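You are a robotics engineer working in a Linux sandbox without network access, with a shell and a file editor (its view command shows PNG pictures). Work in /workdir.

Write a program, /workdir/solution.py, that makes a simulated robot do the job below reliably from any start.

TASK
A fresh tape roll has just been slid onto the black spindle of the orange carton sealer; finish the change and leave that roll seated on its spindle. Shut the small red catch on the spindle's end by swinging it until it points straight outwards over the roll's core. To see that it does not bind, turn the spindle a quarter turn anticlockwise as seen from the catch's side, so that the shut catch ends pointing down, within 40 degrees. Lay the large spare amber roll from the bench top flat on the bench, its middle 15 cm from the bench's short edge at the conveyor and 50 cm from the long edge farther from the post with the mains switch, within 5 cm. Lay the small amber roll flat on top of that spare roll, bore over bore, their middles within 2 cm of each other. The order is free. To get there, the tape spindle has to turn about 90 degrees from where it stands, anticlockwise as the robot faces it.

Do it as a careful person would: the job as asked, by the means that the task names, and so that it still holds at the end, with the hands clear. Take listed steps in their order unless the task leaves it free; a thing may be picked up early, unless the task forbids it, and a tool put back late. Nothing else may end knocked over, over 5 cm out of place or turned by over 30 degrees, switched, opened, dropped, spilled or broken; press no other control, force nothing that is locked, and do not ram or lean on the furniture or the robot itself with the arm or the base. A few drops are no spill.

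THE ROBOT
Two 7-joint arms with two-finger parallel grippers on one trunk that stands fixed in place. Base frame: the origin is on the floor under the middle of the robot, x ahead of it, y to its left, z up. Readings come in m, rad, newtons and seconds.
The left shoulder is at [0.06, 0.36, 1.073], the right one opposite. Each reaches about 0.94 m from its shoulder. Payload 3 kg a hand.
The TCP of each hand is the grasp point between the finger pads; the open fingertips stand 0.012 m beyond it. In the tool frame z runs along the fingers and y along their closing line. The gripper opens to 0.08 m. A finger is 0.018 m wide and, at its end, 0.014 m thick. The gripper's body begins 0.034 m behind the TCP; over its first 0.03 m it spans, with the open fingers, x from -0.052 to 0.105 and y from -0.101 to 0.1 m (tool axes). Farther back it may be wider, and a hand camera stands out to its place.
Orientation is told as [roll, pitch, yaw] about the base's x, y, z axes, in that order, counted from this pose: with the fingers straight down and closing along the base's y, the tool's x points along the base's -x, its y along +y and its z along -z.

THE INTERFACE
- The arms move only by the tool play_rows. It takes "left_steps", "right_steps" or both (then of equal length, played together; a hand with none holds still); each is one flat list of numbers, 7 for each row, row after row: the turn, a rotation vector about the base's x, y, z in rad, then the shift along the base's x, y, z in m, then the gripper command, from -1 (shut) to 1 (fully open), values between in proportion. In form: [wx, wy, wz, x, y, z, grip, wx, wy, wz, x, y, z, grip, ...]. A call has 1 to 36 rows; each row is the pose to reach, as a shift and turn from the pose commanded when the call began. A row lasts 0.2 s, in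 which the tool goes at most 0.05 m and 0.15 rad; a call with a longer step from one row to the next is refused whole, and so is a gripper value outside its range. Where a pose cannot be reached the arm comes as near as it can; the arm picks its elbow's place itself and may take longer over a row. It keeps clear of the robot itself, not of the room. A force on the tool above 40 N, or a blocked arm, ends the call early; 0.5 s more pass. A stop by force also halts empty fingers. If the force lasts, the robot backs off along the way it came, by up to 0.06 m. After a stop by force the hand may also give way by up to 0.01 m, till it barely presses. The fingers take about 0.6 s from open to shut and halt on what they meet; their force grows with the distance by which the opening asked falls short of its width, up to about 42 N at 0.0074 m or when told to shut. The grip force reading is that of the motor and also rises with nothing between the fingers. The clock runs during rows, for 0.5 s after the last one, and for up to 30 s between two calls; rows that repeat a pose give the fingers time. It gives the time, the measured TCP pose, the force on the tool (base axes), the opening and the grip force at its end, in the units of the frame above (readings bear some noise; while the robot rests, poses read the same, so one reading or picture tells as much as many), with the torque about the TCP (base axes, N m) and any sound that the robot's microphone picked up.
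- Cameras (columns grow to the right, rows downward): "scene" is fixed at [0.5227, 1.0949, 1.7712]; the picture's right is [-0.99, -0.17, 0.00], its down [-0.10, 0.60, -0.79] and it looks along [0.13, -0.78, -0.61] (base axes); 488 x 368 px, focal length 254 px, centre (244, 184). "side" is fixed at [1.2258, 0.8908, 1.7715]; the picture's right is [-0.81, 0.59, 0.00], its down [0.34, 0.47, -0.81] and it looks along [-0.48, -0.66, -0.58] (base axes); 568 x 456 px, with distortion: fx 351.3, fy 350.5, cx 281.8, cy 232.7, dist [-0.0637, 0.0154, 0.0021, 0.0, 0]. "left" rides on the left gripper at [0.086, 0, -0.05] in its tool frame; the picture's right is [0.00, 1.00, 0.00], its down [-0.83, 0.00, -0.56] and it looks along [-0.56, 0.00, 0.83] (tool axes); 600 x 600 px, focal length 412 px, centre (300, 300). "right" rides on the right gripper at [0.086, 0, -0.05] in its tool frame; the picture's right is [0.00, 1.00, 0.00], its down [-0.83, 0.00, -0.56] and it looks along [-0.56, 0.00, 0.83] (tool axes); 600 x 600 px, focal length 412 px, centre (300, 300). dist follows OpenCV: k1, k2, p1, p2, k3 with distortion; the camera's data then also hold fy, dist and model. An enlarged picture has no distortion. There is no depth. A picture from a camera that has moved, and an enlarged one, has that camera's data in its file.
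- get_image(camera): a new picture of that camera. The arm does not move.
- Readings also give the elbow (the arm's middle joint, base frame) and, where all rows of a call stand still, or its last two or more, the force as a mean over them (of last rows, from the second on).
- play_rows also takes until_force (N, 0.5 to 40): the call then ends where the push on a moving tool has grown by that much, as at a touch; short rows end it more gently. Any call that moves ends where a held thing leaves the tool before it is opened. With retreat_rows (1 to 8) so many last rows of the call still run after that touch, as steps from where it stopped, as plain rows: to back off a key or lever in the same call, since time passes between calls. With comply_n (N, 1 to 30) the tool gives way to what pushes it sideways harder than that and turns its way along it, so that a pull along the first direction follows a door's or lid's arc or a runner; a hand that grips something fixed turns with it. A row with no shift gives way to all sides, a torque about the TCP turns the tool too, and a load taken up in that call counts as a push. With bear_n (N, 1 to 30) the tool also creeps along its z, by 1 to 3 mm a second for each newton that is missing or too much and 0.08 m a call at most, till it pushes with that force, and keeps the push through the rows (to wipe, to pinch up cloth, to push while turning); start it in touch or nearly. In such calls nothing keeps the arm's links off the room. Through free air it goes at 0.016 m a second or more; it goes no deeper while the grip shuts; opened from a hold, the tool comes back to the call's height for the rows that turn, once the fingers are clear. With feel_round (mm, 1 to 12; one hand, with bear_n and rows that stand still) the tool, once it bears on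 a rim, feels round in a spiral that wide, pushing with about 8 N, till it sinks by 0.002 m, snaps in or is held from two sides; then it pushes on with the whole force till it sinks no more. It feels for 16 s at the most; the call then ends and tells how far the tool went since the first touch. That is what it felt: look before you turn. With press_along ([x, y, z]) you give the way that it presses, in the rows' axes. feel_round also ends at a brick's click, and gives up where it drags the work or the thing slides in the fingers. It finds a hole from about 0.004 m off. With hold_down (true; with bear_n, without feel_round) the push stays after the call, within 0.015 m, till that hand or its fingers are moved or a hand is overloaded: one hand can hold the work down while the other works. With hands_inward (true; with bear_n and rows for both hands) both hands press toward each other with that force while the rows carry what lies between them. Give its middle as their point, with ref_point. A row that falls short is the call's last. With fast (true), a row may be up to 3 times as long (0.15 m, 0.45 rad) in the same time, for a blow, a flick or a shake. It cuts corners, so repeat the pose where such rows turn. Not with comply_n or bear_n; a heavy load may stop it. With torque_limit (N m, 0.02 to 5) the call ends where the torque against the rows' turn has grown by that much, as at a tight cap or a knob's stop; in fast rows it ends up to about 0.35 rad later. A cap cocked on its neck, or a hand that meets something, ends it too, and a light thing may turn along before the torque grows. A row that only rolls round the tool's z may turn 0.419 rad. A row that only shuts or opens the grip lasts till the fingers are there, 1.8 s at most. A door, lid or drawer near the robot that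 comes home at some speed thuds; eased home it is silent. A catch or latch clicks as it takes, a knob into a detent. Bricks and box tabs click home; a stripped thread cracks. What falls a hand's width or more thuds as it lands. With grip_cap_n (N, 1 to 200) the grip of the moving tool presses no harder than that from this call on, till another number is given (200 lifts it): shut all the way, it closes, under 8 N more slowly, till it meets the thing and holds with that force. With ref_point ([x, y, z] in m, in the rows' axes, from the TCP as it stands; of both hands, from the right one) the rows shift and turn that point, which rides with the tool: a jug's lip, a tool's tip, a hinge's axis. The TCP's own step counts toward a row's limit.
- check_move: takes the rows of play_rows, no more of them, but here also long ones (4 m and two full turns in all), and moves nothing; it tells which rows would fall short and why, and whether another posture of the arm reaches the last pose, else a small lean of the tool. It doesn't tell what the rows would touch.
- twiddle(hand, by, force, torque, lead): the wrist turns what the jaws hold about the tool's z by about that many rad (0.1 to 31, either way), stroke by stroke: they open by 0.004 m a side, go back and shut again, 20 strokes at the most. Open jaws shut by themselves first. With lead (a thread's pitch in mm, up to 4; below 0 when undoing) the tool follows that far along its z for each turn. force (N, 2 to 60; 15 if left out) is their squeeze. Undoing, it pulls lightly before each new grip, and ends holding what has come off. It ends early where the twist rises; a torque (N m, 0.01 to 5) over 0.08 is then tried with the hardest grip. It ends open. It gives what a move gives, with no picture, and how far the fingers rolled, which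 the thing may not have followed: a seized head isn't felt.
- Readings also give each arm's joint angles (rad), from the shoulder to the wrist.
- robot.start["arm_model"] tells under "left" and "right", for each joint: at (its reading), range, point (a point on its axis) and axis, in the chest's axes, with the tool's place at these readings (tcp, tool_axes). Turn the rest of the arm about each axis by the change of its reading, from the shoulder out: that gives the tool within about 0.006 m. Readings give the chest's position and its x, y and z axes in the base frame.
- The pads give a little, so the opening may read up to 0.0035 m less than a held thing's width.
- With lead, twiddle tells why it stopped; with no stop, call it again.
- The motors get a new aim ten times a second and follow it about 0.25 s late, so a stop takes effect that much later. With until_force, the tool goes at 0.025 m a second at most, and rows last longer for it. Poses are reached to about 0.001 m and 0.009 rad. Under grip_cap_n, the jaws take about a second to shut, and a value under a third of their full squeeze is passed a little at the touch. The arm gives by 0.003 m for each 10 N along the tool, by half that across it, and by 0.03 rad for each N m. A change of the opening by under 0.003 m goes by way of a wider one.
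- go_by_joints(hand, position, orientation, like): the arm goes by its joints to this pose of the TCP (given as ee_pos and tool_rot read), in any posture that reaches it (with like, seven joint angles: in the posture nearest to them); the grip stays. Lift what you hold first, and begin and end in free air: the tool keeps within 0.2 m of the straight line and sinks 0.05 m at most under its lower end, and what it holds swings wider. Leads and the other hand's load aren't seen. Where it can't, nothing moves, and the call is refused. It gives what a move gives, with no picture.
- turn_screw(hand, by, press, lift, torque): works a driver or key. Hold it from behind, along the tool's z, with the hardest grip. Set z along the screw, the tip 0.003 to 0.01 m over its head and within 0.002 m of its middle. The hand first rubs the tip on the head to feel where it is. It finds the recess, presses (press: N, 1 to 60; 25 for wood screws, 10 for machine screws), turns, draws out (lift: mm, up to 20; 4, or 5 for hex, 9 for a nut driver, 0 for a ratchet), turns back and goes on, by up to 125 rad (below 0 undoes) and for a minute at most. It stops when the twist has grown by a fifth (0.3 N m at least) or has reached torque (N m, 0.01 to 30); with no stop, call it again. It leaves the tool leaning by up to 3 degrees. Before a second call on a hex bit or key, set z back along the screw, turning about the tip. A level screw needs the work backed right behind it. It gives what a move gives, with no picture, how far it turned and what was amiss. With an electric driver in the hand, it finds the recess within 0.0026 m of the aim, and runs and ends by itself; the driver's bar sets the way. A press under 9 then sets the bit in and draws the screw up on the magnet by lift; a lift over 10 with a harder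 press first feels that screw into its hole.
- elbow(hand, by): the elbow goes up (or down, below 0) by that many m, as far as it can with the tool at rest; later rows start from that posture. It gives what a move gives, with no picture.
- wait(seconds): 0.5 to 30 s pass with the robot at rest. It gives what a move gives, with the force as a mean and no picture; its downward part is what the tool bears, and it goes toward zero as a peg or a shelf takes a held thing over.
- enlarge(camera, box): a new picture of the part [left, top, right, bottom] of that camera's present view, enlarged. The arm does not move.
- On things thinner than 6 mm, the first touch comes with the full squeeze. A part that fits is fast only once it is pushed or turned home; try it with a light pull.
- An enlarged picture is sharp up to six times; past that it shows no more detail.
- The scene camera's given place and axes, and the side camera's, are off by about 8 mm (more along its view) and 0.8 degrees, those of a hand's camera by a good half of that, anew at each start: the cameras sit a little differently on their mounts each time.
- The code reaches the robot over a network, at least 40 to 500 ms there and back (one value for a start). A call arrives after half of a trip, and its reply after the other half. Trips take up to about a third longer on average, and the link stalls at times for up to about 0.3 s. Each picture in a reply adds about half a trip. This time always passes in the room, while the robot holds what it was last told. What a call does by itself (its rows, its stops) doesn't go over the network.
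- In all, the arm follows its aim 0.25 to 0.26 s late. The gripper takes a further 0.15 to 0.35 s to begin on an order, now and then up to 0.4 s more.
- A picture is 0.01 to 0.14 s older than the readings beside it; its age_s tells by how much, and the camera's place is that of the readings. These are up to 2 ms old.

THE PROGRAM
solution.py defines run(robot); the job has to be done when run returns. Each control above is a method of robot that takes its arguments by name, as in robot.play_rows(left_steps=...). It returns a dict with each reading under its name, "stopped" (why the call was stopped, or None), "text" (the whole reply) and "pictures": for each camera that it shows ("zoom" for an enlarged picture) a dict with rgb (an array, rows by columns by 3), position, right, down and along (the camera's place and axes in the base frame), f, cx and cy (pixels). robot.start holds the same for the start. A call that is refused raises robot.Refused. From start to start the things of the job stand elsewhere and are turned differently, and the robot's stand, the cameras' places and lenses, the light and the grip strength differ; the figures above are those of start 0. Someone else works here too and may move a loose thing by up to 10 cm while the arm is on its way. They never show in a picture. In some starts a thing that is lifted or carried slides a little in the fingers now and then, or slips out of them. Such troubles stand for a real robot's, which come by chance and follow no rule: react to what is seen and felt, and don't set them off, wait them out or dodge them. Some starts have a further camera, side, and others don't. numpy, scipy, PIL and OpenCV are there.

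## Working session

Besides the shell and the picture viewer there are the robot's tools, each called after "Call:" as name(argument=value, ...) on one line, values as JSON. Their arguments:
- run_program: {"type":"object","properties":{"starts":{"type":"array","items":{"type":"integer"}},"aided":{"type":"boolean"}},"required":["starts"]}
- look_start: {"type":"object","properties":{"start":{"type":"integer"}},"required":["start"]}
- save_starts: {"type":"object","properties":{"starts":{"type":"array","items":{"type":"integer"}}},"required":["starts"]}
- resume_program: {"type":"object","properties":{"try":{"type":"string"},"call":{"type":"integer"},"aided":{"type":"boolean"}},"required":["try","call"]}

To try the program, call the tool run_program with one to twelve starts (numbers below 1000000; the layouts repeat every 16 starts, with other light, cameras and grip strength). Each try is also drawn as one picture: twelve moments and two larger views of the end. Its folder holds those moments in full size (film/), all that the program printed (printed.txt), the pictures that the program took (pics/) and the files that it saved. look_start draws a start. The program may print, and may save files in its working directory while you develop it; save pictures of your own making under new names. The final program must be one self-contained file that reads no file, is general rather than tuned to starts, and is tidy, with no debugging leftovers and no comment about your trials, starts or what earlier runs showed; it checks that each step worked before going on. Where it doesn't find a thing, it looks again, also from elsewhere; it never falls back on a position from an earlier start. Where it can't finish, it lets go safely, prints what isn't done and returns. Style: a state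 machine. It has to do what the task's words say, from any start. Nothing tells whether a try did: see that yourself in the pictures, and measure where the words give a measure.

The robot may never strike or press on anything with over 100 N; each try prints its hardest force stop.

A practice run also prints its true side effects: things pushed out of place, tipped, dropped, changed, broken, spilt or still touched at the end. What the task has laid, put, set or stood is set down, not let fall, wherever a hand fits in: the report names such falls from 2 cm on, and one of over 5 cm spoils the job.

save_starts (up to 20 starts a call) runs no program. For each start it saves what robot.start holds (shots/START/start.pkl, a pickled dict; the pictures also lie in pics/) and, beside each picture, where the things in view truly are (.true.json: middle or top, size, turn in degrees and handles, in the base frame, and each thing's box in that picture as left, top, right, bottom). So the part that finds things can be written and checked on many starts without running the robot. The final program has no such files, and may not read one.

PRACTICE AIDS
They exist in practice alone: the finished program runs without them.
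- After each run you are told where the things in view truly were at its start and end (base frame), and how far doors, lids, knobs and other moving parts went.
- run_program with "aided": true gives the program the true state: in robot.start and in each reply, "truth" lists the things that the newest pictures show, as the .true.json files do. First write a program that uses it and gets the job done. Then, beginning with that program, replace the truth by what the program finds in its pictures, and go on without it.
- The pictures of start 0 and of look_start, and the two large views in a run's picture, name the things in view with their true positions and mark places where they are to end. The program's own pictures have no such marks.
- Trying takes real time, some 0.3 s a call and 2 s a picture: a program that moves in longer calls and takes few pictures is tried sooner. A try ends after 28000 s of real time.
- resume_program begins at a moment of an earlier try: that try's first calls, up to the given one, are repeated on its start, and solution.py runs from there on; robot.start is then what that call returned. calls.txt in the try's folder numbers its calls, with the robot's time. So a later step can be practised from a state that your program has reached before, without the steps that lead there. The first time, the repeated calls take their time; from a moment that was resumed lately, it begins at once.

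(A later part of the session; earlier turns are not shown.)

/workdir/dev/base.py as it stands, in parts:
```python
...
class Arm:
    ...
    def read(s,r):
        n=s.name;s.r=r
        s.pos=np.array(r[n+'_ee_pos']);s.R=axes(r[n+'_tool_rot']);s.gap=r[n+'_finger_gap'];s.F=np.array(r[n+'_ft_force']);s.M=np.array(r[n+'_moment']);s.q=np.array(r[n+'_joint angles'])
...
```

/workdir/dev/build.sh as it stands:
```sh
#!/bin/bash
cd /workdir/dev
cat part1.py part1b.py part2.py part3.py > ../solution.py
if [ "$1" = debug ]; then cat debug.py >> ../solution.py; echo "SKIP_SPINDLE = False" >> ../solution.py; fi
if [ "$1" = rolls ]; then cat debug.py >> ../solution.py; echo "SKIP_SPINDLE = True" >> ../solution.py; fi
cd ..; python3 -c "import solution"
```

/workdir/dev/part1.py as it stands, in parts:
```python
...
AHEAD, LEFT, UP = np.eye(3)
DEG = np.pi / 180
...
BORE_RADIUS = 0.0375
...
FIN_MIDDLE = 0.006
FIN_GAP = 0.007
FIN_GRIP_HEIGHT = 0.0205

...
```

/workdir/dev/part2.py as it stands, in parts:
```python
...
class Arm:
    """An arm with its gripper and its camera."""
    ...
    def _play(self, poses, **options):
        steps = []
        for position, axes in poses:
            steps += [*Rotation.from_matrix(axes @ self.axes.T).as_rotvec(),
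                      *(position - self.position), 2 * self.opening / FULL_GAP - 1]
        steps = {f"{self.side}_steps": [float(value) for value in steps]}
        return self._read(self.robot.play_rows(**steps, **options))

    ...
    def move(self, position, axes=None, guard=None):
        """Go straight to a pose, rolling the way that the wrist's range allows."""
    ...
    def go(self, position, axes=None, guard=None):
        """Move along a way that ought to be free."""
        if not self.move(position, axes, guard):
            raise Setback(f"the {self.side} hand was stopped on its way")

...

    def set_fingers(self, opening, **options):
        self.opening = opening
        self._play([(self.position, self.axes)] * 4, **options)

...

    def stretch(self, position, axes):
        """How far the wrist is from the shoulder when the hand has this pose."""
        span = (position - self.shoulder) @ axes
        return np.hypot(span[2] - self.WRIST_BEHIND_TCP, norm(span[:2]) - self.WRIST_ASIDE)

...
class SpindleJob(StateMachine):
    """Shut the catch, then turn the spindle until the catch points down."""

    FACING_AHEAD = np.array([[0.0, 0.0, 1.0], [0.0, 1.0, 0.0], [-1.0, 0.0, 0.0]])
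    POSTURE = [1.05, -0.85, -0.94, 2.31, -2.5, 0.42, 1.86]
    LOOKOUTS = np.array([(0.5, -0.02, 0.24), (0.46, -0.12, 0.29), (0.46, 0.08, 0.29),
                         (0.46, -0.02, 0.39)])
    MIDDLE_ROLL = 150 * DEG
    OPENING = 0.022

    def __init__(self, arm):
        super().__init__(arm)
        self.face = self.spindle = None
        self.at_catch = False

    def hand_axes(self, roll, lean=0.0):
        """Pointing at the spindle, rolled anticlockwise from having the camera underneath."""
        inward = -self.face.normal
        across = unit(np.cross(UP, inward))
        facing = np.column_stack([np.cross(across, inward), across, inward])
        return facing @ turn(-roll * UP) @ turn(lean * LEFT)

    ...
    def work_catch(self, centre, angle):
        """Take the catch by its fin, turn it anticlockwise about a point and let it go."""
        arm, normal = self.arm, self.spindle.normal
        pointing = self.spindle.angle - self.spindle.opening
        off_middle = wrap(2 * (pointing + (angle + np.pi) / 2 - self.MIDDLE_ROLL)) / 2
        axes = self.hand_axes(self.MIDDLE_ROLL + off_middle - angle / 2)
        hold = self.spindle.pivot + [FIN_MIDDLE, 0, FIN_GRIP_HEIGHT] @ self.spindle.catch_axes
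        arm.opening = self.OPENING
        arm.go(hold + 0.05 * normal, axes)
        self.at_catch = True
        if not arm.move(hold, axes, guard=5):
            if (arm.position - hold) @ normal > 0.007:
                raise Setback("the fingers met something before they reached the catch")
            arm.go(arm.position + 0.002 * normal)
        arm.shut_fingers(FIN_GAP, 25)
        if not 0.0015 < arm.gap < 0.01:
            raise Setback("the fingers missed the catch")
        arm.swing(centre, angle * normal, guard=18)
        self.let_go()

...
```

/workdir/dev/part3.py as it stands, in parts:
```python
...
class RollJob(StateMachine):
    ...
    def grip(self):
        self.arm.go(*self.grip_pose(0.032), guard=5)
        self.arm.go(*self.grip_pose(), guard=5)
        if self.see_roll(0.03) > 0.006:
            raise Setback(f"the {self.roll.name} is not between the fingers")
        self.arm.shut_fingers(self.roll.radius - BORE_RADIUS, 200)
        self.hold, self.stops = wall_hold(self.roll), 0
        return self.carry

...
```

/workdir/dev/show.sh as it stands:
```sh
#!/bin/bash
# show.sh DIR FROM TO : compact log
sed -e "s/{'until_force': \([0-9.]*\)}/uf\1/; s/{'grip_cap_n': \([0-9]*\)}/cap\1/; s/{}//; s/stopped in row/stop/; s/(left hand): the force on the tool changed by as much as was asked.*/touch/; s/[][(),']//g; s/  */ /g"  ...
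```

Call:
run_program(starts=[0,1,3,4,5,7,9,11,12,13,15,17], aided=true)

```text
start 0: the program ran to its end; ended at 271 s after 111 calls; force stops 0; side effects: none; picture: runs/014_start0/film.png
truly, at the start (base frame, m): tape roll catch middle [0.775, -0.358, 1.318], turned to 100.0 degrees (shut 0.0, open 120.0); tape spindle middle [0.824, -0.379, 1.311], turned to 0.0 degrees (shut 0.0, open 360.0); spare machine tape roll middle [0.635, 0.425, 0.74], turned -23.0 degrees; hand tape roll middle [0.666, 0.633, 0.74], turned -2.0 degrees; mains isolator middle [0.267, 0.07, 1.125], turned to 45.0 degrees (shut -45.0, open 45.0)
truly, at the end (base frame, m): tape roll catch middle [0.775, -0.38, 1.281], turned to 0.0 degrees (shut 0.0, open 120.0); tape spindle middle [0.824, -0.379, 1.311], turned to 91.9 degrees (shut 0.0, open 360.0); spare machine tape roll middle [0.873, 0.466, 0.74], turned -24.0 degrees; hand tape roll middle [0.873, 0.465, 0.788], turned 1.0 degrees; large tape roll middle [0.823, -0.379, 1.309], turned 90.0 degrees; pressure wheel middle [0.676, -0.416, 0.946], turned to 0.0 degrees (shut 0.0, open 360.0); steel roller middle [0.804, 0.28, 0.691], turned to 0.0 degrees (shut 0.0, open 360.0); steel roller middle [0.804, 0.215, 0.691], turned to 0.0 degrees (shut 0.0, open 360.0)
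truly, parts that move: tape roll catch turns from 0 (shut) to 120 (open) degrees: 100 at the start, -0 to 100.4 on the way, 0 at the end; tape spindle turns from 0 (shut) to 360 (open) degrees: 0 at the start, -0.1 to 91.9 on the way, 91.9 at the end; mains isolator turns from -45 (shut) to 45 (open) degrees: 45 at the start, 45 to 45 on the way, 45 at the end; pressure wheel turns from 0 (shut) to 360 (open) degrees: 0 at the start, 0 to 0 on the way, 0 at the end; pressure wheel turns from 0 (shut) to 360 (open) degrees: 0 at the start, 0 to 0 on the way, 0 at the end; pressure wheel turns from 0 (shut) to 360 (open) degrees: 0 at the start, 0 to 0 on the way, 0 at the end; sprung roller arm slides from 0 (shut) to 20 (open) mm: -0 at the start, -0 to -0 on the way, -0 at the end; tape applying roller turns from 0 (shut) to 360 (open) degrees: 0 at the start, 0 to 0 on the way, 0 at the end

start 1: the program ran to its end; ended at 244 s after 112 calls; force stops 1, the hardest at 40 N; side effects: none; picture: runs/014_start1/film.png
truly, at the start (base frame, m): tape roll catch middle [0.825, -0.359, 1.318], turned to 100.0 degrees (shut 0.0, open 120.0); tape spindle middle [0.874, -0.379, 1.311], turned to 0.0 degrees (shut 0.0, open 360.0); spare machine tape roll middle [0.66, 0.408, 0.74], turned 98.0 degrees; hand tape roll middle [0.694, 0.685, 0.74], turned -37.0 degrees; mains isolator middle [0.317, 0.07, 1.125], turned to 45.0 degrees (shut -45.0, open 45.0)
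truly, at the end (base frame, m): tape roll catch middle [0.825, -0.379, 1.281], turned to -0.0 degrees (shut 0.0, open 120.0); tape spindle middle [0.874, -0.379, 1.311], turned to 88.7 degrees (shut 0.0, open 360.0); spare machine tape roll middle [0.925, 0.468, 0.74], turned 104.0 degrees; hand tape roll middle [0.923, 0.468, 0.788], turned -41.0 degrees; large tape roll middle [0.873, -0.38, 1.309], turned 90.0 degrees; pressure wheel middle [0.726, -0.416, 0.946], turned to 0.0 degrees (shut 0.0, open 360.0); steel roller middle [0.854, 0.28, 0.691], turned to 0.0 degrees (shut 0.0, open 360.0); pressure wheel middle [0.726, -0.536, 0.946], turned to 0.0 degrees (shut 0.0, open 360.0); steel roller middle [0.854, 0.215, 0.691], turned to 0.0 degrees (shut 0.0, open 360.0)
truly, parts that move: tape roll catch turns from 0 (shut) to 120 (open) degrees: 100 at the start, -0 to 100 on the way, -0 at the end; tape spindle turns from 0 (shut) to 360 (open) degrees: 0 at the start, -0.1 to 88.7 on the way, 88.7 at the end; mains isolator turns from -45 (shut) to 45 (open) degrees: 45 at the start, 45 to 45 on the way, 45 at the end; pressure wheel turns from 0 (shut) to 360 (open) degrees: 0 at the start, 0 to 0 on the way, 0 at the end; pressure wheel turns from 0 (shut) to 360 (open) degrees: 0 at the start, 0 to 0 on the way, 0 at the end; sprung roller arm slides from 0 (shut) to 20 (open) mm: -0 at the start, -0 to -0 on the way, -0 at the end; tape applying roller turns from 0 (shut) to 360 (open) degrees: 0 at the start, 0 to 0 on the way, 0 at the end; pressure wheel turns from 0 (shut) to 360 (open) degrees: 0 at the start, 0 to 0 on the way, 0 at the end

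start 3: the program ran to its end; ended at 260 s after 110 calls; force stops 0; side effects: none; picture: runs/014_start3/film.png
truly, at the start (base frame, m): tape roll catch middle [0.775, -0.408, 1.318], turned to 100.0 degrees (shut 0.0, open 120.0); tape spindle middle [0.824, -0.429, 1.311], turned to 0.0 degrees (shut 0.0, open 360.0); spare machine tape roll middle [0.644, 0.413, 0.74], turned 107.0 degrees; hand tape roll middle [0.691, 0.655, 0.74], turned 26.0 degrees; mains isolator middle [0.267, 0.02, 1.125], turned to 45.0 degrees (shut -45.0, open 45.0)
truly, at the end (base frame, m): tape roll catch middle [0.775, -0.43, 1.281], turned to -0.0 degrees (shut 0.0, open 120.0); tape spindle middle [0.824, -0.429, 1.311], turned to 91.2 degrees (shut 0.0, open 360.0); spare machine tape roll middle [0.88, 0.417, 0.74], turned 107.0 degrees; hand tape roll middle [0.88, 0.416, 0.788], turned 27.0 degrees; large tape roll middle [0.823, -0.429, 1.309], turned 90.0 degrees; sprung roller arm middle [0.816, -0.536, 0.99], slid to -0.0 (shut 0.0, open 0.02); pressure wheel middle [0.676, -0.466, 0.946], turned to 0.0 degrees (shut 0.0, open 360.0); tape applying roller middle [0.819, -0.545, 0.976], turned to 0.0 degrees (shut 0.0, open 360.0); pressure wheel middle [0.676, -0.585, 0.946], turned to 0.0 degrees (shut 0.0, open 360.0); steel roller middle [0.804, 0.23, 0.691], turned to 0.0 degrees (shut 0.0, open 360.0); steel roller middle [0.804, 0.165, 0.691], turned to 0.0 degrees (shut 0.0, open 360.0)
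truly, parts that move: tape roll catch turns from 0 (shut) to 120 (open) degrees: 100 at the start, -0 to 100 on the way, -0 at the end; tape spindle turns from 0 (shut) to 360 (open) degrees: 0 at the start, 0 to 91.2 on the way, 91.2 at the end; mains isolator turns from -45 (shut) to 45 (open) degrees: 45 at the start, 45 to 45 on the way, 45 at the end; pressure wheel turns from 0 (shut) to 360 (open) degrees: 0 at the start, 0 to 0 on the way, 0 at the end; pressure wheel turns from 0 (shut) to 360 (open) degrees: 0 at the start, 0 to 0 on the way, 0 at the end; sprung roller arm slides from 0 (shut) to 20 (open) mm: -0 at the start, -0 to -0 on the way, -0 at the end; tape applying roller turns from 0 (shut) to 360 (open) degrees: 0 at the start, 0 to 0 on the way, 0 at the end; pressure wheel turns from 0 (shut) to 360 (open) degrees: 0 at the start, 0 to 0 on the way, 0 at the end

start 4: the program ran to its end; ended at 248 s after 112 calls; force stops 0; side effects: none; picture: runs/014_start4/film.png
truly, at the start (base frame, m): tape roll catch middle [0.825, -0.359, 1.318], turned to 100.0 degrees (shut 0.0, open 120.0); tape spindle middle [0.874, -0.379, 1.311], turned to 0.0 degrees (shut 0.0, open 360.0); spare machine tape roll middle [0.733, 0.422, 0.74], turned 54.0 degrees; hand tape roll middle [0.654, 0.664, 0.74], turned 69.0 degrees
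truly, at the end (base frame, m): tape roll catch middle [0.825, -0.379, 1.281], turned to 0.0 degrees (shut 0.0, open 120.0); tape spindle middle [0.874, -0.379, 1.311], turned to 89.1 degrees (shut 0.0, open 360.0); spare machine tape roll middle [0.928, 0.466, 0.74], turned 55.0 degrees; hand tape roll middle [0.929, 0.464, 0.788], turned 67.0 degrees; large tape roll middle [0.873, -0.38, 1.309], turned 90.0 degrees; pressure wheel middle [0.726, -0.416, 0.946], turned to 0.0 degrees (shut 0.0, open 360.0); tape applying roller middle [0.869, -0.496, 0.976], turned to 0.0 degrees (shut 0.0, open 360.0); steel roller middle [0.854, 0.28, 0.691], turned to 0.0 degrees (shut 0.0, open 360.0); pressure wheel middle [0.726, -0.536, 0.946], turned to 0.0 degrees (shut 0.0, open 360.0); steel roller middle [0.854, 0.215, 0.691], turned to 0.0 degrees (shut 0.0, open 360.0)
truly, parts that move: tape roll catch turns from 0 (shut) to 120 (open) degrees: 100 at the start, -0 to 100.6 on the way, 0 at the end; tape spindle turns from 0 (shut) to 360 (open) degrees: 0 at the start, 0 to 89.2 on the way, 89.1 at the end; pressure wheel turns from 0 (shut) to 360 (open) degrees: 0 at the start, 0 to 0 on the way, 0 at the end; pressure wheel turns from 0 (shut) to 360 (open) degrees: 0 at the start, 0 to 0 on the way, 0 at the end; tape applying roller turns from 0 (shut) to 360 (open) degrees: 0 at the start, 0 to 0 on the way, 0 at the end; sprung roller arm slides from 0 (shut) to 20 (open) mm: -0 at the start, -0 to -0 on the way, -0 at the end; pressure wheel turns from 0 (shut) to 360 (open) degrees: 0 at the start, 0 to 0 on the way, 0 at the end; pressure wheel turns from 0 (shut) to 360 (open) degrees: 0 at the start, 0 to 0 on the way, 0 at the end

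start 5: the program ran to its end; ended at 232 s after 111 calls; force stops 0; side effects: none; picture: runs/014_start5/film.png
truly, at the start (base frame, m): tape roll catch middle [0.775, -0.409, 1.318], turned to 100.0 degrees (shut 0.0, open 120.0); tape spindle middle [0.824, -0.429, 1.311], turned to 0.0 degrees (shut 0.0, open 360.0); spare machine tape roll middle [0.751, 0.445, 0.74], turned 180.0 degrees; hand tape roll middle [0.628, 0.674, 0.74], turned 52.0 degrees; mains isolator middle [0.267, 0.02, 1.125], turned to 45.0 degrees (shut -45.0, open 45.0)
truly, at the end (base frame, m): tape roll catch middle [0.775, -0.43, 1.281], turned to -0.0 degrees (shut 0.0, open 120.0); tape spindle middle [0.824, -0.429, 1.311], turned to 90.3 degrees (shut 0.0, open 360.0); spare machine tape roll middle [0.877, 0.418, 0.74], turned 179.0 degrees; hand tape roll middle [0.877, 0.418, 0.788], turned 51.0 degrees; large tape roll middle [0.822, -0.43, 1.309], turned 90.0 degrees; pressure wheel middle [0.676, -0.466, 0.946], turned to 0.0 degrees (shut 0.0, open 360.0); tape applying roller middle [0.819, -0.546, 0.976], turned to 0.0 degrees (shut 0.0, open 360.0); steel roller middle [0.804, 0.23, 0.691], turned to 0.0 degrees (shut 0.0, open 360.0); steel roller middle [0.804, 0.165, 0.691], turned to 0.0 degrees (shut 0.0, open 360.0)
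truly, parts that move: tape roll catch turns from 0 (shut) to 120 (open) degrees: 100 at the start, -0 to 100.3 on the way, -0 at the end; tape spindle turns from 0 (shut) to 360 (open) degrees: 0 at the start, 0 to 90.3 on the way, 90.3 at the end; mains isolator turns from -45 (shut) to 45 (open) degrees: 45 at the start, 45 to 45 on the way, 45 at the end; pressure wheel turns from 0 (shut) to 360 (open) degrees: 0 at the start, 0 to 0 on the way, 0 at the end; pressure wheel turns from 0 (shut) to 360 (open) degrees: 0 at the start, 0 to 0 on the way, 0 at the end; pressure wheel turns from 0 (shut) to 360 (open) degrees: 0 at the start, 0 to 0 on the way, 0 at the end; tape applying roller turns from 0 (shut) to 360 (open) degrees: 0 at the start, 0 to 0 on the way, 0 at the end; sprung roller arm slides from 0 (shut) to 20 (open) mm: -0 at the start, -0 to -0 on the way, -0 at the end

start 7: the program ran to its end; ended at 282 s after 111 calls; force stops 0; side effects: none; picture: runs/014_start7/film.png
truly, at the start (base frame, m): tape roll catch middle [0.775, -0.409, 1.318], turned to 100.0 degrees (shut 0.0, open 120.0); tape spindle middle [0.824, -0.429, 1.311], turned to 0.0 degrees (shut 0.0, open 360.0); spare machine tape roll middle [0.681, 0.453, 0.74], turned -80.0 degrees; hand tape roll middle [0.665, 0.735, 0.74], turned 168.0 degrees; mains isolator middle [0.267, 0.02, 1.125], turned to 45.0 degrees (shut -45.0, open 45.0)
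truly, at the end (base frame, m): tape roll catch middle [0.775, -0.43, 1.281], turned to 0.0 degrees (shut 0.0, open 120.0); tape spindle middle [0.824, -0.429, 1.311], turned to 90.5 degrees (shut 0.0, open 360.0); spare machine tape roll middle [0.881, 0.416, 0.74], turned -77.0 degrees; hand tape roll middle [0.881, 0.415, 0.788], turned 164.0 degrees; large tape roll middle [0.822, -0.43, 1.309], turned 90.0 degrees; pressure wheel middle [0.676, -0.466, 0.946], turned to 0.0 degrees (shut 0.0, open 360.0); pressure wheel middle [0.676, -0.586, 0.946], turned to 0.0 degrees (shut 0.0, open 360.0); steel roller middle [0.804, 0.23, 0.691], turned to 0.0 degrees (shut 0.0, open 360.0); steel roller middle [0.804, 0.165, 0.691], turned to 0.0 degrees (shut 0.0, open 360.0)
truly, parts that move: tape roll catch turns from 0 (shut) to 120 (open) degrees: 100 at the start, -0 to 100 on the way, 0 at the end; tape spindle turns from 0 (shut) to 360 (open) degrees: 0 at the start, 0 to 90.5 on the way, 90.5 at the end; mains isolator turns from -45 (shut) to 45 (open) degrees: 45 at the start, 45 to 45 on the way, 45 at the end; pressure wheel turns from 0 (shut) to 360 (open) degrees: 0 at the start, 0 to 0 on the way, 0 at the end; pressure wheel turns from 0 (shut) to 360 (open) degrees: 0 at the start, 0 to 0 on the way, 0 at the end; tape applying roller turns from 0 (shut) to 360 (open) degrees: 0 at the start, 0 to 0 on the way, 0 at the end; pressure wheel turns from 0 (shut) to 360 (open) degrees: 0 at the start, 0 to 0 on the way, 0 at the end; sprung roller arm slides from 0 (shut) to 20 (open) mm: -0 at the start, -0 to -0 on the way, -0 at the end

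start 9: the program ran to its end; ended at 243 s after 112 calls; force stops 0; side effects: none; picture: runs/014_start9/film.png
truly, at the start (base frame, m): tape roll catch middle [0.775, -0.409, 1.318], turned to 100.0 degrees (shut 0.0, open 120.0); tape spindle middle [0.824, -0.429, 1.311], turned to 0.0 degrees (shut 0.0, open 360.0); spare machine tape roll middle [0.658, 0.377, 0.74], turned 90.0 degrees; hand tape roll middle [0.589, 0.58, 0.74], turned 95.0 degrees; mains isolator middle [0.267, 0.02, 1.125], turned to 45.0 degrees (shut -45.0, open 45.0)
truly, at the end (base frame, m): tape roll catch middle [0.775, -0.429, 1.281], turned to -0.0 degrees (shut 0.0, open 120.0); tape spindle middle [0.824, -0.429, 1.311], turned to 89.9 degrees (shut 0.0, open 360.0); spare machine tape roll middle [0.873, 0.416, 0.74], turned 89.0 degrees; hand tape roll middle [0.872, 0.416, 0.788], turned 92.0 degrees; large tape roll middle [0.823, -0.43, 1.309], turned 90.0 degrees; pressure wheel middle [0.676, -0.466, 0.946], turned to 0.0 degrees (shut 0.0, open 360.0); tape applying roller middle [0.819, -0.546, 0.976], turned to 0.0 degrees (shut 0.0, open 360.0); pressure wheel middle [0.676, -0.586, 0.946], turned to 0.0 degrees (shut 0.0, open 360.0); steel roller middle [0.804, 0.23, 0.691], turned to 0.0 degrees (shut 0.0, open 360.0); steel roller middle [0.804, 0.165, 0.691], turned to 0.0 degrees (shut 0.0, open 360.0)
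truly, parts that move: tape roll catch turns from 0 (shut) to 120 (open) degrees: 100 at the start, -0 to 100.3 on the way, -0 at the end; tape spindle turns from 0 (shut) to 360 (open) degrees: 0 at the start, 0 to 89.9 on the way, 89.9 at the end; mains isolator turns from -45 (shut) to 45 (open) degrees: 45 at the start, 45 to 45 on the way, 45 at the end; pressure wheel turns from 0 (shut) to 360 (open) degrees: 0 at the start, 0 to 0 on the way, 0 at the end; pressure wheel turns from 0 (shut) to 360 (open) degrees: 0 at the start, 0 to 0 on the way, 0 at the end; tape applying roller turns from 0 (shut) to 360 (open) degrees: 0 at the start, 0 to 0 on the way, 0 at the end; sprung roller arm slides from 0 (shut) to 20 (open) mm: -0 at the start, -0 to -0 on the way, -0 at the end; pressure wheel turns from 0 (shut) to 360 (open) degrees: 0 at the start, 0 to 0 on the way, 0 at the end

start 11: the program ran to its end; ended at 239 s after 111 calls; force stops 0; side effects: none; picture: runs/014_start11/film.png
truly, at the start (base frame, m): tape roll catch middle [0.775, -0.409, 1.318], turned to 100.0 degrees (shut 0.0, open 120.0); tape spindle middle [0.824, -0.429, 1.311], turned to 0.0 degrees (shut 0.0, open 360.0); spare machine tape roll middle [0.712, 0.459, 0.74], turned -160.0 degrees; hand tape roll middle [0.611, 0.708, 0.74], turned 164.0 degrees
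truly, at the end (base frame, m): tape roll catch middle [0.775, -0.429, 1.281], turned to 0.0 degrees (shut 0.0, open 120.0); tape spindle middle [0.824, -0.429, 1.311], turned to 89.6 degrees (shut 0.0, open 360.0); spare machine tape roll middle [0.873, 0.416, 0.74], turned -158.0 degrees; hand tape roll middle [0.872, 0.416, 0.788], turned 160.0 degrees; large tape roll middle [0.823, -0.43, 1.309], turned 90.0 degrees; pressure wheel middle [0.676, -0.466, 0.946], turned to 0.0 degrees (shut 0.0, open 360.0); tape applying roller middle [0.819, -0.546, 0.976], turned to 0.0 degrees (shut 0.0, open 360.0); pressure wheel middle [0.676, -0.586, 0.946], turned to 0.0 degrees (shut 0.0, open 360.0); steel roller middle [0.804, 0.23, 0.691], turned to 0.0 degrees (shut 0.0, open 360.0); steel roller middle [0.804, 0.165, 0.691], turned to 0.0 degrees (shut 0.0, open 360.0)
truly, parts that move: tape roll catch turns from 0 (shut) to 120 (open) degrees: 100 at the start, -0 to 100.1 on the way, 0 at the end; tape spindle turns from 0 (shut) to 360 (open) degrees: 0 at the start, -0.4 to 89.6 on the way, 89.6 at the end; pressure wheel turns from 0 (shut) to 360 (open) degrees: 0 at the start, 0 to 0 on the way, 0 at the end; pressure wheel turns from 0 (shut) to 360 (open) degrees: 0 at the start, 0 to 0 on the way, 0 at the end; tape applying roller turns from 0 (shut) to 360 (open) degrees: 0 at the start, 0 to 0 on the way, 0 at the end; pressure wheel turns from 0 (shut) to 360 (open) degrees: 0 at the start, 0 to 0 on the way, 0 at the end; sprung roller arm slides from 0 (shut) to 20 (open) mm: -0 at the start, -0 to -0 on the way, -0 at the end; pressure wheel turns from 0 (shut) to 360 (open) degrees: 0 at the start, 0 to 0 on the way, 0 at the end

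start 12: the program ran to its end; ended at 241 s after 112 calls; force stops 0; side effects: none; picture: runs/014_start12/film.png
truly, at the start (base frame, m): tape roll catch middle [0.775, -0.409, 1.318], turned to 100.0 degrees (shut 0.0, open 120.0); tape spindle middle [0.824, -0.429, 1.311], turned to 0.0 degrees (shut 0.0, open 360.0); spare machine tape roll middle [0.633, 0.437, 0.74], turned -61.0 degrees; hand tape roll middle [0.614, 0.685, 0.74], turned -92.0 degrees; mains isolator middle [0.267, 0.02, 1.125], turned to 45.0 degrees (shut -45.0, open 45.0)
truly, at the end (base frame, m): tape roll catch middle [0.775, -0.43, 1.281], turned to 0.0 degrees (shut 0.0, open 120.0); tape spindle middle [0.824, -0.429, 1.311], turned to 90.5 degrees (shut 0.0, open 360.0); spare machine tape roll middle [0.88, 0.419, 0.74], turned -58.0 degrees; hand tape roll middle [0.878, 0.419, 0.788], turned -93.0 degrees; large tape roll middle [0.823, -0.43, 1.309], turned 90.0 degrees; pressure wheel middle [0.676, -0.466, 0.946], turned to 0.0 degrees (shut 0.0, open 360.0); tape applying roller middle [0.819, -0.546, 0.976], turned to 0.0 degrees (shut 0.0, open 360.0); pressure wheel middle [0.676, -0.586, 0.946], turned to 0.0 degrees (shut 0.0, open 360.0); steel roller middle [0.804, 0.23, 0.691], turned to 0.0 degrees (shut 0.0, open 360.0); steel roller middle [0.804, 0.165, 0.691], turned to 0.0 degrees (shut 0.0, open 360.0)
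truly, parts that move: tape roll catch turns from 0 (shut) to 120 (open) degrees: 100 at the start, -0 to 100.7 on the way, 0 at the end; tape spindle turns from 0 (shut) to 360 (open) degrees: 0 at the start, -0.4 to 90.5 on the way, 90.5 at the end; mains isolator turns from -45 (shut) to 45 (open) degrees: 45 at the start, 45 to 45 on the way, 45 at the end; pressure wheel turns from 0 (shut) to 360 (open) degrees: 0 at the start, 0 to 0 on the way, 0 at the end; pressure wheel turns from 0 (shut) to 360 (open) degrees: 0 at the start, 0 to 0 on the way, 0 at the end; tape applying roller turns from 0 (shut) to 360 (open) degrees: 0 at the start, 0 to 0 on the way, 0 at the end; sprung roller arm slides from 0 (shut) to 20 (open) mm: -0 at the start, -0 to -0 on the way, -0 at the end; pressure wheel turns from 0 (shut) to 360 (open) degrees: 0 at the start, 0 to 0 on the way, 0 at the end

start 13: the program ran to its end; ended at 249 s after 112 calls; force stops 0; side effects: none; picture: runs/014_start13/film.png
truly, at the start (base frame, m): tape roll catch middle [0.775, -0.408, 1.318], turned to 100.0 degrees (shut 0.0, open 120.0); tape spindle middle [0.824, -0.429, 1.311], turned to 0.0 degrees (shut 0.0, open 360.0); spare machine tape roll middle [0.721, 0.423, 0.74], turned -3.0 degrees; hand tape roll middle [0.758, 0.695, 0.74], turned -173.0 degrees; mains isolator middle [0.267, 0.02, 1.125], turned to 45.0 degrees (shut -45.0, open 45.0)
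truly, at the end (base frame, m): tape roll catch middle [0.775, -0.429, 1.281], turned to 0.0 degrees (shut 0.0, open 120.0); tape spindle middle [0.824, -0.429, 1.311], turned to 90.0 degrees (shut 0.0, open 360.0); spare machine tape roll middle [0.875, 0.417, 0.74], turned -2.0 degrees; hand tape roll middle [0.876, 0.417, 0.788], turned -173.0 degrees; large tape roll middle [0.823, -0.429, 1.309], turned 90.0 degrees; pressure wheel middle [0.676, -0.466, 0.946], turned to 0.0 degrees (shut 0.0, open 360.0); pressure wheel middle [0.676, -0.585, 0.946], turned to 0.0 degrees (shut 0.0, open 360.0); steel roller middle [0.804, 0.23, 0.691], turned to 0.0 degrees (shut 0.0, open 360.0); steel roller middle [0.804, 0.165, 0.691], turned to 0.0 degrees (shut 0.0, open 360.0)
truly, parts that move: tape roll catch turns from 0 (shut) to 120 (open) degrees: 100 at the start, -0 to 100 on the way, 0 at the end; tape spindle turns from 0 (shut) to 360 (open) degrees: 0 at the start, -0.1 to 90 on the way, 90 at the end; mains isolator turns from -45 (shut) to 45 (open) degrees: 45 at the start, 45 to 45 on the way, 45 at the end; pressure wheel turns from 0 (shut) to 360 (open) degrees: 0 at the start, 0 to 0 on the way, 0 at the end; pressure wheel turns from 0 (shut) to 360 (open) degrees: 0 at the start, 0 to 0 on the way, 0 at the end; tape applying roller turns from 0 (shut) to 360 (open) degrees: 0 at the start, 0 to 0 on the way, 0 at the end; sprung roller arm slides from 0 (shut) to 20 (open) mm: -0 at the start, -0 to -0 on the way, -0 at the end; pressure wheel turns from 0 (shut) to 360 (open) degrees: 0 at the start, 0 to 0 on the way, 0 at the end

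start 15: the program ran to its end; ended at 291 s after 117 calls; force stops 0; side effects: none; picture: runs/014_start15/film.png
truly, at the start (base frame, m): tape roll catch middle [0.775, -0.409, 1.318], turned to 100.0 degrees (shut 0.0, open 120.0); tape spindle middle [0.824, -0.429, 1.311], turned to 0.0 degrees (shut 0.0, open 360.0); spare machine tape roll middle [0.612, 0.368, 0.74], turned -104.0 degrees; hand tape roll middle [0.539, 0.618, 0.74], turned 70.0 degrees; mains isolator middle [0.267, 0.02, 1.125], turned to 45.0 degrees (shut -45.0, open 45.0)
truly, at the end (base frame, m): tape roll catch middle [0.775, -0.43, 1.281], turned to 0.0 degrees (shut 0.0, open 120.0); tape spindle middle [0.824, -0.429, 1.311], turned to 90.2 degrees (shut 0.0, open 360.0); spare machine tape roll middle [0.879, 0.416, 0.74], turned -99.0 degrees; hand tape roll middle [0.877, 0.416, 0.788], turned -53.0 degrees; large tape roll middle [0.822, -0.43, 1.309], turned 90.0 degrees; pressure wheel middle [0.676, -0.466, 0.946], turned to 0.0 degrees (shut 0.0, open 360.0); tape applying roller middle [0.819, -0.546, 0.976], turned to 0.0 degrees (shut 0.0, open 360.0); pressure wheel middle [0.676, -0.586, 0.946], turned to 0.0 degrees (shut 0.0, open 360.0); steel roller middle [0.804, 0.23, 0.691], turned to 0.0 degrees (shut 0.0, open 360.0); steel roller middle [0.804, 0.165, 0.691], turned to 0.0 degrees (shut 0.0, open 360.0)
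truly, parts that move: tape roll catch turns from 0 (shut) to 120 (open) degrees: 100 at the start, -0 to 101.1 on the way, 0 at the end; tape spindle turns from 0 (shut) to 360 (open) degrees: 0 at the start, 0 to 90.2 on the way, 90.2 at the end; mains isolator turns from -45 (shut) to 45 (open) degrees: 45 at the start, 45 to 45 on the way, 45 at the end; pressure wheel turns from 0 (shut) to 360 (open) degrees: 0 at the start, 0 to 0 on the way, 0 at the end; pressure wheel turns from 0 (shut) to 360 (open) degrees: 0 at the start, 0 to 0 on the way, 0 at the end; tape applying roller turns from 0 (shut) to 360 (open) degrees: 0 at the start, 0 to 0 on the way, 0 at the end; sprung roller arm slides from 0 (shut) to 20 (open) mm: -0 at the start, -0 to -0 on the way, -0 at the end; pressure wheel turns from 0 (shut) to 360 (open) degrees: 0 at the start, 0 to 0 on the way, 0 at the end

start 17: the program ran to its end; ended at 252 s after 112 calls; force stops 1, the hardest at 40 N; side effects: none; picture: runs/014_start17/film.png
truly, at the start (base frame, m): tape roll catch middle [0.825, -0.359, 1.318], turned to 100.0 degrees (shut 0.0, open 120.0); tape spindle middle [0.874, -0.379, 1.311], turned to 0.0 degrees (shut 0.0, open 360.0); spare machine tape roll middle [0.66, 0.408, 0.74], turned 98.0 degrees; hand tape roll middle [0.694, 0.685, 0.74], turned -37.0 degrees; mains isolator middle [0.317, 0.07, 1.125], turned to 45.0 degrees (shut -45.0, open 45.0)
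truly, at the end (base frame, m): tape roll catch middle [0.825, -0.379, 1.281], turned to -0.0 degrees (shut 0.0, open 120.0); tape spindle middle [0.874, -0.379, 1.311], turned to 89.9 degrees (shut 0.0, open 360.0); spare machine tape roll middle [0.925, 0.465, 0.74], turned 104.0 degrees; hand tape roll middle [0.926, 0.465, 0.788], turned -39.0 degrees; large tape roll middle [0.873, -0.38, 1.309], turned 90.0 degrees; pressure wheel middle [0.726, -0.416, 0.946], turned to 0.0 degrees (shut 0.0, open 360.0); steel roller middle [0.854, 0.28, 0.691], turned to 0.0 degrees (shut 0.0, open 360.0); pressure wheel middle [0.726, -0.536, 0.946], turned to 0.0 degrees (shut 0.0, open 360.0); steel roller middle [0.854, 0.215, 0.691], turned to 0.0 degrees (shut 0.0, open 360.0)
truly, parts that move: tape roll catch turns from 0 (shut) to 120 (open) degrees: 100 at the start, -0 to 100.8 on the way, -0 at the end; tape spindle turns from 0 (shut) to 360 (open) degrees: 0 at the start, -0.1 to 89.9 on the way, 89.9 at the end; mains isolator turns from -45 (shut) to 45 (open) degrees: 45 at the start, 45 to 45 on the way, 45 at the end; pressure wheel turns from 0 (shut) to 360 (open) degrees: 0 at the start, 0 to 0 on the way, 0 at the end; pressure wheel turns from 0 (shut) to 360 (open) degrees: 0 at the start, 0 to 0 on the way, 0 at the end; pressure wheel turns from 0 (shut) to 360 (open) degrees: 0 at the start, 0 to 0 on the way, 0 at the end; sprung roller arm slides from 0 (shut) to 20 (open) mm: -0 at the start, -0 to -0 on the way, -0 at the end; tape applying roller turns from 0 (shut) to 360 (open) degrees: 0 at the start, 0 to 0 on the way, 0 at the end
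```

```bash
cd /workdir/dev; cat ../runs/014_*/printed.txt; for s in 1 17; do n=$(grep -n "stopped" ../runs/014_start$s/log.txt | grep -v "changed by as much" | head -1 | cut -d: -f1); echo start $s line $n; W=220 ./show.sh ../runs/014_start$s $((n-12)) $((n+9)); done; grep -c heard ../runs/014_*/log.txt | tr '\n' ' '
```

```text
start 1 line 19
 r 15.1 8 0.6624 -0.3707 1.3347 F -0.2 -0.6 0.1 M -0.01 0.02 0.0 gap 0.08 q7 0.667 
 r 20.2 21 0.6435 -0.4607 1.3083 F -1.6 -0.6 -0.3 M -0.05 -0.01 0.0 gap 0.08 q7 0.372 
 r 24.1 14 0.7116 -0.3516 1.2862 F -0.3 0.4 1.2 M -0.01 -0.02 0.0 gap 0.08 q7 0.216 
 r 29.1 19 0.6874 -0.3588 1.3568 F -0.2 0.0 -0.4 M -0.01 -0.02 -0.03 gap 0.08 q7 -1.026 
 r 33.5 17 0.6506 -0.3996 1.3016 F 0.1 1.2 0.3 M 0.01 0.01 0.0 gap 0.08 q7 -2.754 
inspect
 r 37.0 10 0.73 -0.3706 1.3162 F 0.1 -0.3 -0.6 M 0.02 0.0 0.0 gap 0.08 q7 -2.698 
 r 41.6 19 0.7297 -0.386 1.3165 F -0.8 0.8 0.0 M 0.02 -0.01 -0.01 gap 0.08 q7 -1.108 
 = 0.8482 -0.3787 1.3083 180.83998377184835 100.28251178159883
shut_catch
 r 44.3 8 0.7643 -0.3585 1.3165 F -0.3 1.0 -0.3 M -0.03 -0.03 0.01 gap 0.0218 q7 -1.571 
 r 47.1 11 uf5 0.8138 -0.3555 1.3147 F 0.3 0.0 -0.2 M 0.02 -0.02 0.01 gap 0.0218 q7 -1.621 
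 r 49.2 4 cap6 0.8138 -0.3582 1.3145 F 0.0 -0.5 -0.2 M 0.04 -0.13 -0.07 gap 0.0059 q7 -1.614 stop 2 right hand: the force on the tool passed its limit at 40 N the readings are from after the 
 r 50.6 4 cap25 0.8138 -0.3582 1.3145 F 1.1 -0.1 0.4 M 0.05 -0.32 -0.08 gap 0.0059 q7 -1.613 
 r 51.7 2 0.8138 -0.3582 1.3145 F -0.2 0.1 -0.6 M 0.0 0.33 0.04 gap 0.0059 q7 -1.613 
 r 56.1 19 uf18 0.8139 -0.3534 1.3102 F -0.5 -3.4 -1.1 M 0.17 -0.04 0.31 gap 0.0059 q7 -2.66 heard: click
 r 57.9 4 0.8135 -0.3517 1.3118 F -1.2 -0.8 -0.1 M -0.01 -0.01 0.01 gap 0.0218 q7 -2.676 
 r 59.3 4 0.7557 -0.3508 1.3122 F 0.0 -0.8 -0.6 M -0.03 -0.02 0.01 gap 0.0218 q7 -2.457 
inspect
 r 62.0 10 0.7295 -0.3721 1.3152 F -1.4 -0.2 0.4 M 0.02 -0.02 -0.01 gap 0.0804 q7 -2.101 
 r 66.6 19 0.7295 -0.3852 1.3163 F 0.4 -0.6 -0.4 M 0.05 0.01 0.03 gap 0.0804 q7 -1.091 
 = 0.8482 -0.3787 1.3083 183.51650555979526 1.049228939007251
start 17 line 20
 r 20.9 21 0.6504 -0.4594 1.311 F 0.1 -0.5 -0.2 M 0.0 0.01 0.03 gap 0.08 q7 0.347 
 r 24.8 14 0.7154 -0.3514 1.2904 F -0.2 0.0 0.7 M 0.0 -0.01 0.01 gap 0.08 q7 0.211 
 r 29.6 19 0.6919 -0.3581 1.3625 F 0.6 -1.5 0.1 M 0.02 0.02 -0.01 gap 0.08 q7 -1.023 
 r 33.9 17 0.654 -0.3991 1.3074 F 0.2 -0.3 -0.5 M -0.02 0.03 -0.03 gap 0.08 q7 -2.721 
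inspect
 r 37.8 10 0.7319 -0.3714 1.3146 F -0.2 0.5 0.7 M 0.02 -0.04 0.01 gap 0.08 q7 -2.587 
 r 42.7 19 0.7297 -0.3861 1.3168 F 0.7 -0.1 0.3 M 0.02 -0.03 0.0 gap 0.08 q7 -1.112 
 = 0.8486 -0.3792 1.3085 179.50968583299777 100.29801315146601
shut_catch
 r 45.7 8 0.7649 -0.3585 1.317 F -0.4 0.4 -0.1 M 0.0 0.02 0.03 gap 0.0216 q7 -1.548 
 r 48.6 11 uf5 0.8131 -0.3573 1.3164 F 0.1 1.0 0.8 M 0.04 0.0 0.03 gap 0.0216 q7 -1.614 
 r 51.1 4 cap6 0.8131 -0.3574 1.3164 F 0.9 0.8 -0.3 M -0.01 0.01 -0.01 gap 0.0085 q7 -1.614 
 r 52.2 4 cap25 0.8129 -0.3581 1.3163 F -0.7 -0.7 -0.9 M -0.01 -0.02 0.01 gap 0.0199 q7 -1.614 stop 1 right hand: the force on the tool passed its limit at 40 N the readings are from after the 
 r 54.2 2 0.813 -0.3586 1.3163 F -0.2 0.6 0.7 M 0.04 -0.29 -0.05 gap 0.0058 q7 -1.614 
 r 59.0 19 uf18 0.8131 -0.352 1.3104 F 2.7 -1.2 -0.1 M 0.05 0.01 0.12 gap 0.0058 q7 -2.653 heard: click
 r 60.9 4 0.812 -0.3512 1.3114 F -0.1 -0.3 -0.2 M 0.01 -0.03 0.0 gap 0.0219 q7 -2.653 
 r 62.4 4 0.7511 -0.3505 1.3106 F 0.0 -0.1 0.6 M -0.03 0.02 0.0 gap 0.0219 q7 -2.468 
inspect
 r 65.0 10 0.732 -0.3721 1.315 F -0.2 -0.5 -0.4 M 0.0 -0.02 0.0 gap 0.0795 q7 -2.129 
 r 69.8 19 0.7313 -0.3853 1.3164 F -0.2 -0.9 -0.2 M 0.0 -0.01 0.02 gap 0.0795 q7 -1.101 
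 = 0.8486 -0.3792 1.3085 180.9536569901962 -0.29651076279903227
turn_spindle
../runs/014_start0/log.txt:1 ../runs/014_start1/log.txt:1 ../runs/014_start11/log.txt:1 ../runs/014_start12/log.txt:1 ../runs/014_start13/log.txt:1 ../runs/014_start15/log.txt:1 ../runs/014_start17/log.txt:1 ../runs/014_start3/log.txt:1 ../runs/014_start4/log.txt:1 ../runs/014_start5/log.txt:1 ../runs/014_start7/log.txt:1 ../runs/014_start9/log.txt:1 
```

```bash
cd /workdir/dev; sed -n 17,24p ../runs/014_start1/calls.txt | cut -c1-330; for d in ../runs/014_start*; do echo -n "$(basename $d) "; grep -A4 "^shut_catch" $d/log.txt | sed -n 2,5p | sed -e 's/.*} \[\([^]]*\)\].*gap \([0-9.]*\).*/\1 g\2/; s/,//g' | tr '\n' '|'; echo; done
```

```text
17 37.1 s get_image
18 41.6 s play_rows
19 41.7 s get_image
20 44.3 s play_rows
21 47.1 s play_rows
22 49.2 s play_rows
23 50.6 s play_rows
24 51.7 s play_rows
014_start0 0.7149 -0.3577 1.3167 g0.0218|0.7655 -0.3586 1.3162 g0.0218|0.7657 -0.359 1.3157 g0.0078|0.7656 -0.3583 1.3162 g0.0059|
014_start1 0.7643 -0.3585 1.3165 g0.0218|0.8138 -0.3555 1.3147 g0.0218|0.8138 -0.3582 1.3145 g0.0059|0.8138 -0.3582 1.3145 g0.0059|
014_start11 0.7139 -0.4073 1.316 g0.0221|0.7634 -0.4074 1.3167 g0.0221|0.7634 -0.4079 1.3166 g0.0079|0.7633 -0.4085 1.3164 g0.0058|
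014_start12 0.7142 -0.4076 1.3171 g0.0224|0.7636 -0.4069 1.3167 g0.0224|0.7635 -0.4085 1.3163 g0.0059|0.7634 -0.4085 1.3163 g0.0059|
014_start13 0.713 -0.4069 1.3162 g0.0225|0.7641 -0.4067 1.3167 g0.0225|0.7647 -0.4082 1.317 g0.0063|0.7645 -0.4082 1.317 g0.0062|
014_start15 0.7147 -0.4078 1.3176 g0.0218|0.7652 -0.4087 1.3154 g0.0218|0.7651 -0.4083 1.3156 g0.0074|0.7642 -0.4084 1.3156 g0.006|
014_start17 0.7649 -0.3585 1.317 g0.0216|0.8131 -0.3573 1.3164 g0.0216|0.8131 -0.3574 1.3164 g0.0085|0.8129 -0.3581 1.3163 g0.0199|
014_start3 0.7128 -0.4066 1.3174 g0.0218|0.7636 -0.4079 1.3159 g0.0218|0.7635 -0.408 1.316 g0.0077|0.7635 -0.408 1.316 g0.006|
014_start4 0.7642 -0.3585 1.3173 g0.0219|0.8149 -0.3576 1.3161 g0.0219|0.8149 -0.3577 1.316 g0.0075|0.8149 -0.3584 1.3159 g0.0056|
014_start5 0.714 -0.4084 1.3172 g0.0219|0.7633 -0.4073 1.3156 g0.0219|0.7633 -0.4073 1.3156 g0.0084|0.7635 -0.4083 1.3154 g0.006|
014_start7 0.7135 -0.4091 1.3178 g0.0219|0.7634 -0.4082 1.3145 g0.0219|0.7634 -0.408 1.3145 g0.0078|0.7634 -0.4079 1.3145 g0.0058|
014_start9 0.7135 -0.4096 1.3171 g0.022|0.7642 -0.4104 1.3166 g0.022|0.7644 -0.4095 1.3165 g0.0081|0.7643 -0.4085 1.317 g0.0062|
```

```bash
cd /workdir/dev; cat part1.py part1b.py part2.py part3.py > ../solution.py; cat >> ../solution.py <<'EOF'

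def run(robot):
    np.set_printoptions(precision=1, suppress=True, linewidth=200)
    log=open('log.txt','w')
    class P:
        cmd=None
        def __getattr__(s,n): return getattr(robot,n)
        def go_by_joints(s,**k):
            r=robot.go_by_joints(**k); s.cmd=np.array(k['position']); return r
        def play_rows(s,**k):
            r=robot.play_rows(**k)
            if s.cmd is not None:
                d=np.array(k['right_steps'][-4:-1]); s.cmd=s.cmd+d
                print(len(k['right_steps'])//7, 'step',d*1e3,'err',(r['right_ee_pos']-s.cmd)*1e3, (r['stopped'] or '')[:20],file=log,flush=True)
            return r
    right=Arm(P(),'right')
    right.go(right.position + (right.shoulder[1] -0.02 - right.position[1]) * LEFT)
    J=SpindleJob(right)
    s=J.begin
    for i in range(4): s=s()
    for roll in (100,150,200):
        tgt=J.spindle.pivot+0.05*J.spindle.normal; ax=J.hand_axes(roll*DEG)
        right.go(tgt+0.05*J.spindle.normal,ax)
        for i in range(3):
            right.move(tgt,ax,guard=5); print('    off aim',(right.position-tgt)*1e3,file=log,flush=True)
EOF
```

```text
(no output)
```

Call:
run_program(starts=[1], aided=true)

```text
start 1: the program ran to its end; ended at 61 s after 30 calls; force stops 0; side effects: none; picture: runs/015_start1/film.png
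truly, at the start (base frame, m): tape roll catch middle [0.825, -0.359, 1.318], turned to 100.0 degrees (shut 0.0, open 120.0); tape spindle middle [0.874, -0.379, 1.311], turned to 0.0 degrees (shut 0.0, open 360.0); spare machine tape roll middle [0.66, 0.408, 0.74], turned 98.0 degrees; hand tape roll middle [0.694, 0.685, 0.74], turned -37.0 degrees; mains isolator middle [0.317, 0.07, 1.125], turned to 45.0 degrees (shut -45.0, open 45.0)
truly, at the end (base frame, m): tape roll catch middle [0.825, -0.359, 1.318], turned to 100.0 degrees (shut 0.0, open 120.0); tape spindle middle [0.874, -0.379, 1.311], turned to 0.0 degrees (shut 0.0, open 360.0); spare machine tape roll middle [0.66, 0.408, 0.74], turned 98.0 degrees; hand tape roll middle [0.694, 0.685, 0.74], turned -37.0 degrees; large tape roll middle [0.873, -0.379, 1.309], turned 90.0 degrees; mains isolator middle [0.317, 0.07, 1.125], turned to 45.0 degrees (shut -45.0, open 45.0); sprung roller arm middle [0.866, -0.486, 0.99], slid to -0.0 (shut 0.0, open 0.02); tape applying roller middle [0.869, -0.496, 0.975], turned to 0.0 degrees (shut 0.0, open 360.0); pressure wheel middle [0.726, -0.416, 0.946], turned to 0.0 degrees (shut 0.0, open 360.0); pressure wheel middle [0.726, -0.536, 0.946], turned to 0.0 degrees (shut 0.0, open 360.0); pressure wheel middle [1.011, -0.416, 0.946], turned to 0.0 degrees (shut 0.0, open 360.0)
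truly, parts that move: tape roll catch turns from 0 (shut) to 120 (open) degrees: 100 at the start, 100 to 100 on the way, 100 at the end; tape spindle turns from 0 (shut) to 360 (open) degrees: 0 at the start, 0 to 0 on the way, 0 at the end; mains isolator turns from -45 (shut) to 45 (open) degrees: 45 at the start, 45 to 45 on the way, 45 at the end; pressure wheel turns from 0 (shut) to 360 (open) degrees: 0 at the start, 0 to 0 on the way, 0 at the end; pressure wheel turns from 0 (shut) to 360 (open) degrees: 0 at the start, 0 to 0 on the way, 0 at the end; sprung roller arm slides from 0 (shut) to 20 (open) mm: -0 at the start, -0 to -0 on the way, -0 at the end; tape applying roller turns from 0 (shut) to 360 (open) degrees: 0 at the start, 0 to 0 on the way, 0 at the end; pressure wheel turns from 0 (shut) to 360 (open) degrees: 0 at the start, 0 to 0 on the way, 0 at the end
```

```bash
cd /workdir; cat runs/015_start1/log.txt
```

```text
2 step [0.3 0.2 0.3] err [-0.  -0.4  0.1] 
8 step [101.1   8.   22.7] err [-0.9  1.   0.4] 
21 step [-14.4 -89.1 -29.6] err [-0.4  0.8 -0.2] 
14 step [ 65.  108.1 -20.6] err [-0.2 -0.4  0.1] 
19 step [-24.2  -5.7  72.2] err [ 0.9 -0.2  0.1] 
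17 step [-38.1 -40.6 -55.2] err [0.1 0.8 0. ] 
10 step [80.5 27.  12.4] err [0.3 0.1 0.7] 
19 step [ -0.1 -13.4   0.6] err [ 0.3 -0.5 -0.4] 
10 step [ 3.9 29.  -4.6] err [ 0.4 -0.6 -0.9] 
11 step [49.9  0.2  0.3] err [ 1.3 -1.1  0.4] 
    off aim [ 0.9 -0.5  1.3]
2 step [-0.9  0.5 -1.3] err [ 0.7 -0.1 -0.1] 
    off aim [-0.6  0.9 -0.5]
2 step [ 0.6 -0.9  0.5] err [-0.5 -0.1 -0.3] 
    off aim [-1.3  0.  -0.2]
10 step [-48.7  -0.1   0.4] err [-1.4 -0.2  0.2] 
12 step [50.9  0.2 -0.7] err [-0.1 -0.1  0.6] 
    off aim [1.3 0.1 0.4]
2 step [-1.3 -0.1 -0.4] err [ 0.1 -0.2  0.8] 
    off aim [ 0.2 -0.1  0.3]
2 step [-0.2  0.1 -0.3] err [ 0.3 -0.3  1. ] 
    off aim [ 0.2 -0.2  0.2]
10 step [-50.2   0.1   0. ] err [-0.5 -0.7  0.3] 
12 step [50.9  0.4  0.5] err [0.1 0.3 0.1] 
    off aim [ 0.6  0.9 -0.2]
2 step [-0.6 -0.9  0.2] err [0.2 0.1 0.9] 
    off aim [ 0.1 -0.2  0.8]
2 step [-0.1  0.2 -0.8] err [ 0.4 -0.   0.7] 
    off aim [ 0.2 -0.2 -0.2]
```

```bash
cd /workdir/dev && python3 - <<'EOF'
def sub(s,a,b):
    assert s.count(a)==1,(a,s.count(a))
    return s.replace(a,b)
s=open('part1.py').read()
s=sub(s,'FIN_GAP = 0.007\n','')
open('part1.py','w').write(s)
s=open('part2.py').read()
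a=s.index("    def set_fingers");b=s.index("    def stretch")
s=s[:a]+'''    def set_fingers(self, opening):
        self.opening = opening
        self._play([(self.position, self.axes)] * 4)

    def shut_fingers(self, openings):
        """Close in steps, so that the first touch is soft, giving way to any push on the hand."""
        for opening in openings:
            self.set_fingers(opening)
        self.move(self.position + self.GIVE_PER_NEWTON * self.force)

'''+s[b:]
s=sub(s,"arm.shut_fingers(FIN_GAP, 25)","arm.shut_fingers(self.CLOSING)")
s=sub(s,"    OPENING = 0.022\n","    OPENING = 0.022\n    CLOSING = (0.012, 0.0085, 0.005, 0.0015)\n")
open('part2.py','w').write(s)
s=open('part3.py').read()
s=sub(s,"        self.arm.shut_fingers(self.roll.radius - BORE_RADIUS, 200)","        wall = self.roll.radius - BORE_RADIUS\n        self.arm.shut_fingers((wall + 0.005, wall, 0.0))")
open('part3.py','w').write(s)
EOF
./build.sh debug; sed -i 's/\[FIN_MIDDLE, 0, FIN_GRIP_HEIGHT\]/[FIN_MIDDLE, 0.0025, FIN_GRIP_HEIGHT]/' ../solution.py; echo "RollJob.run = lambda self: True" >> ../solution.py
```

```text
(no output)
```

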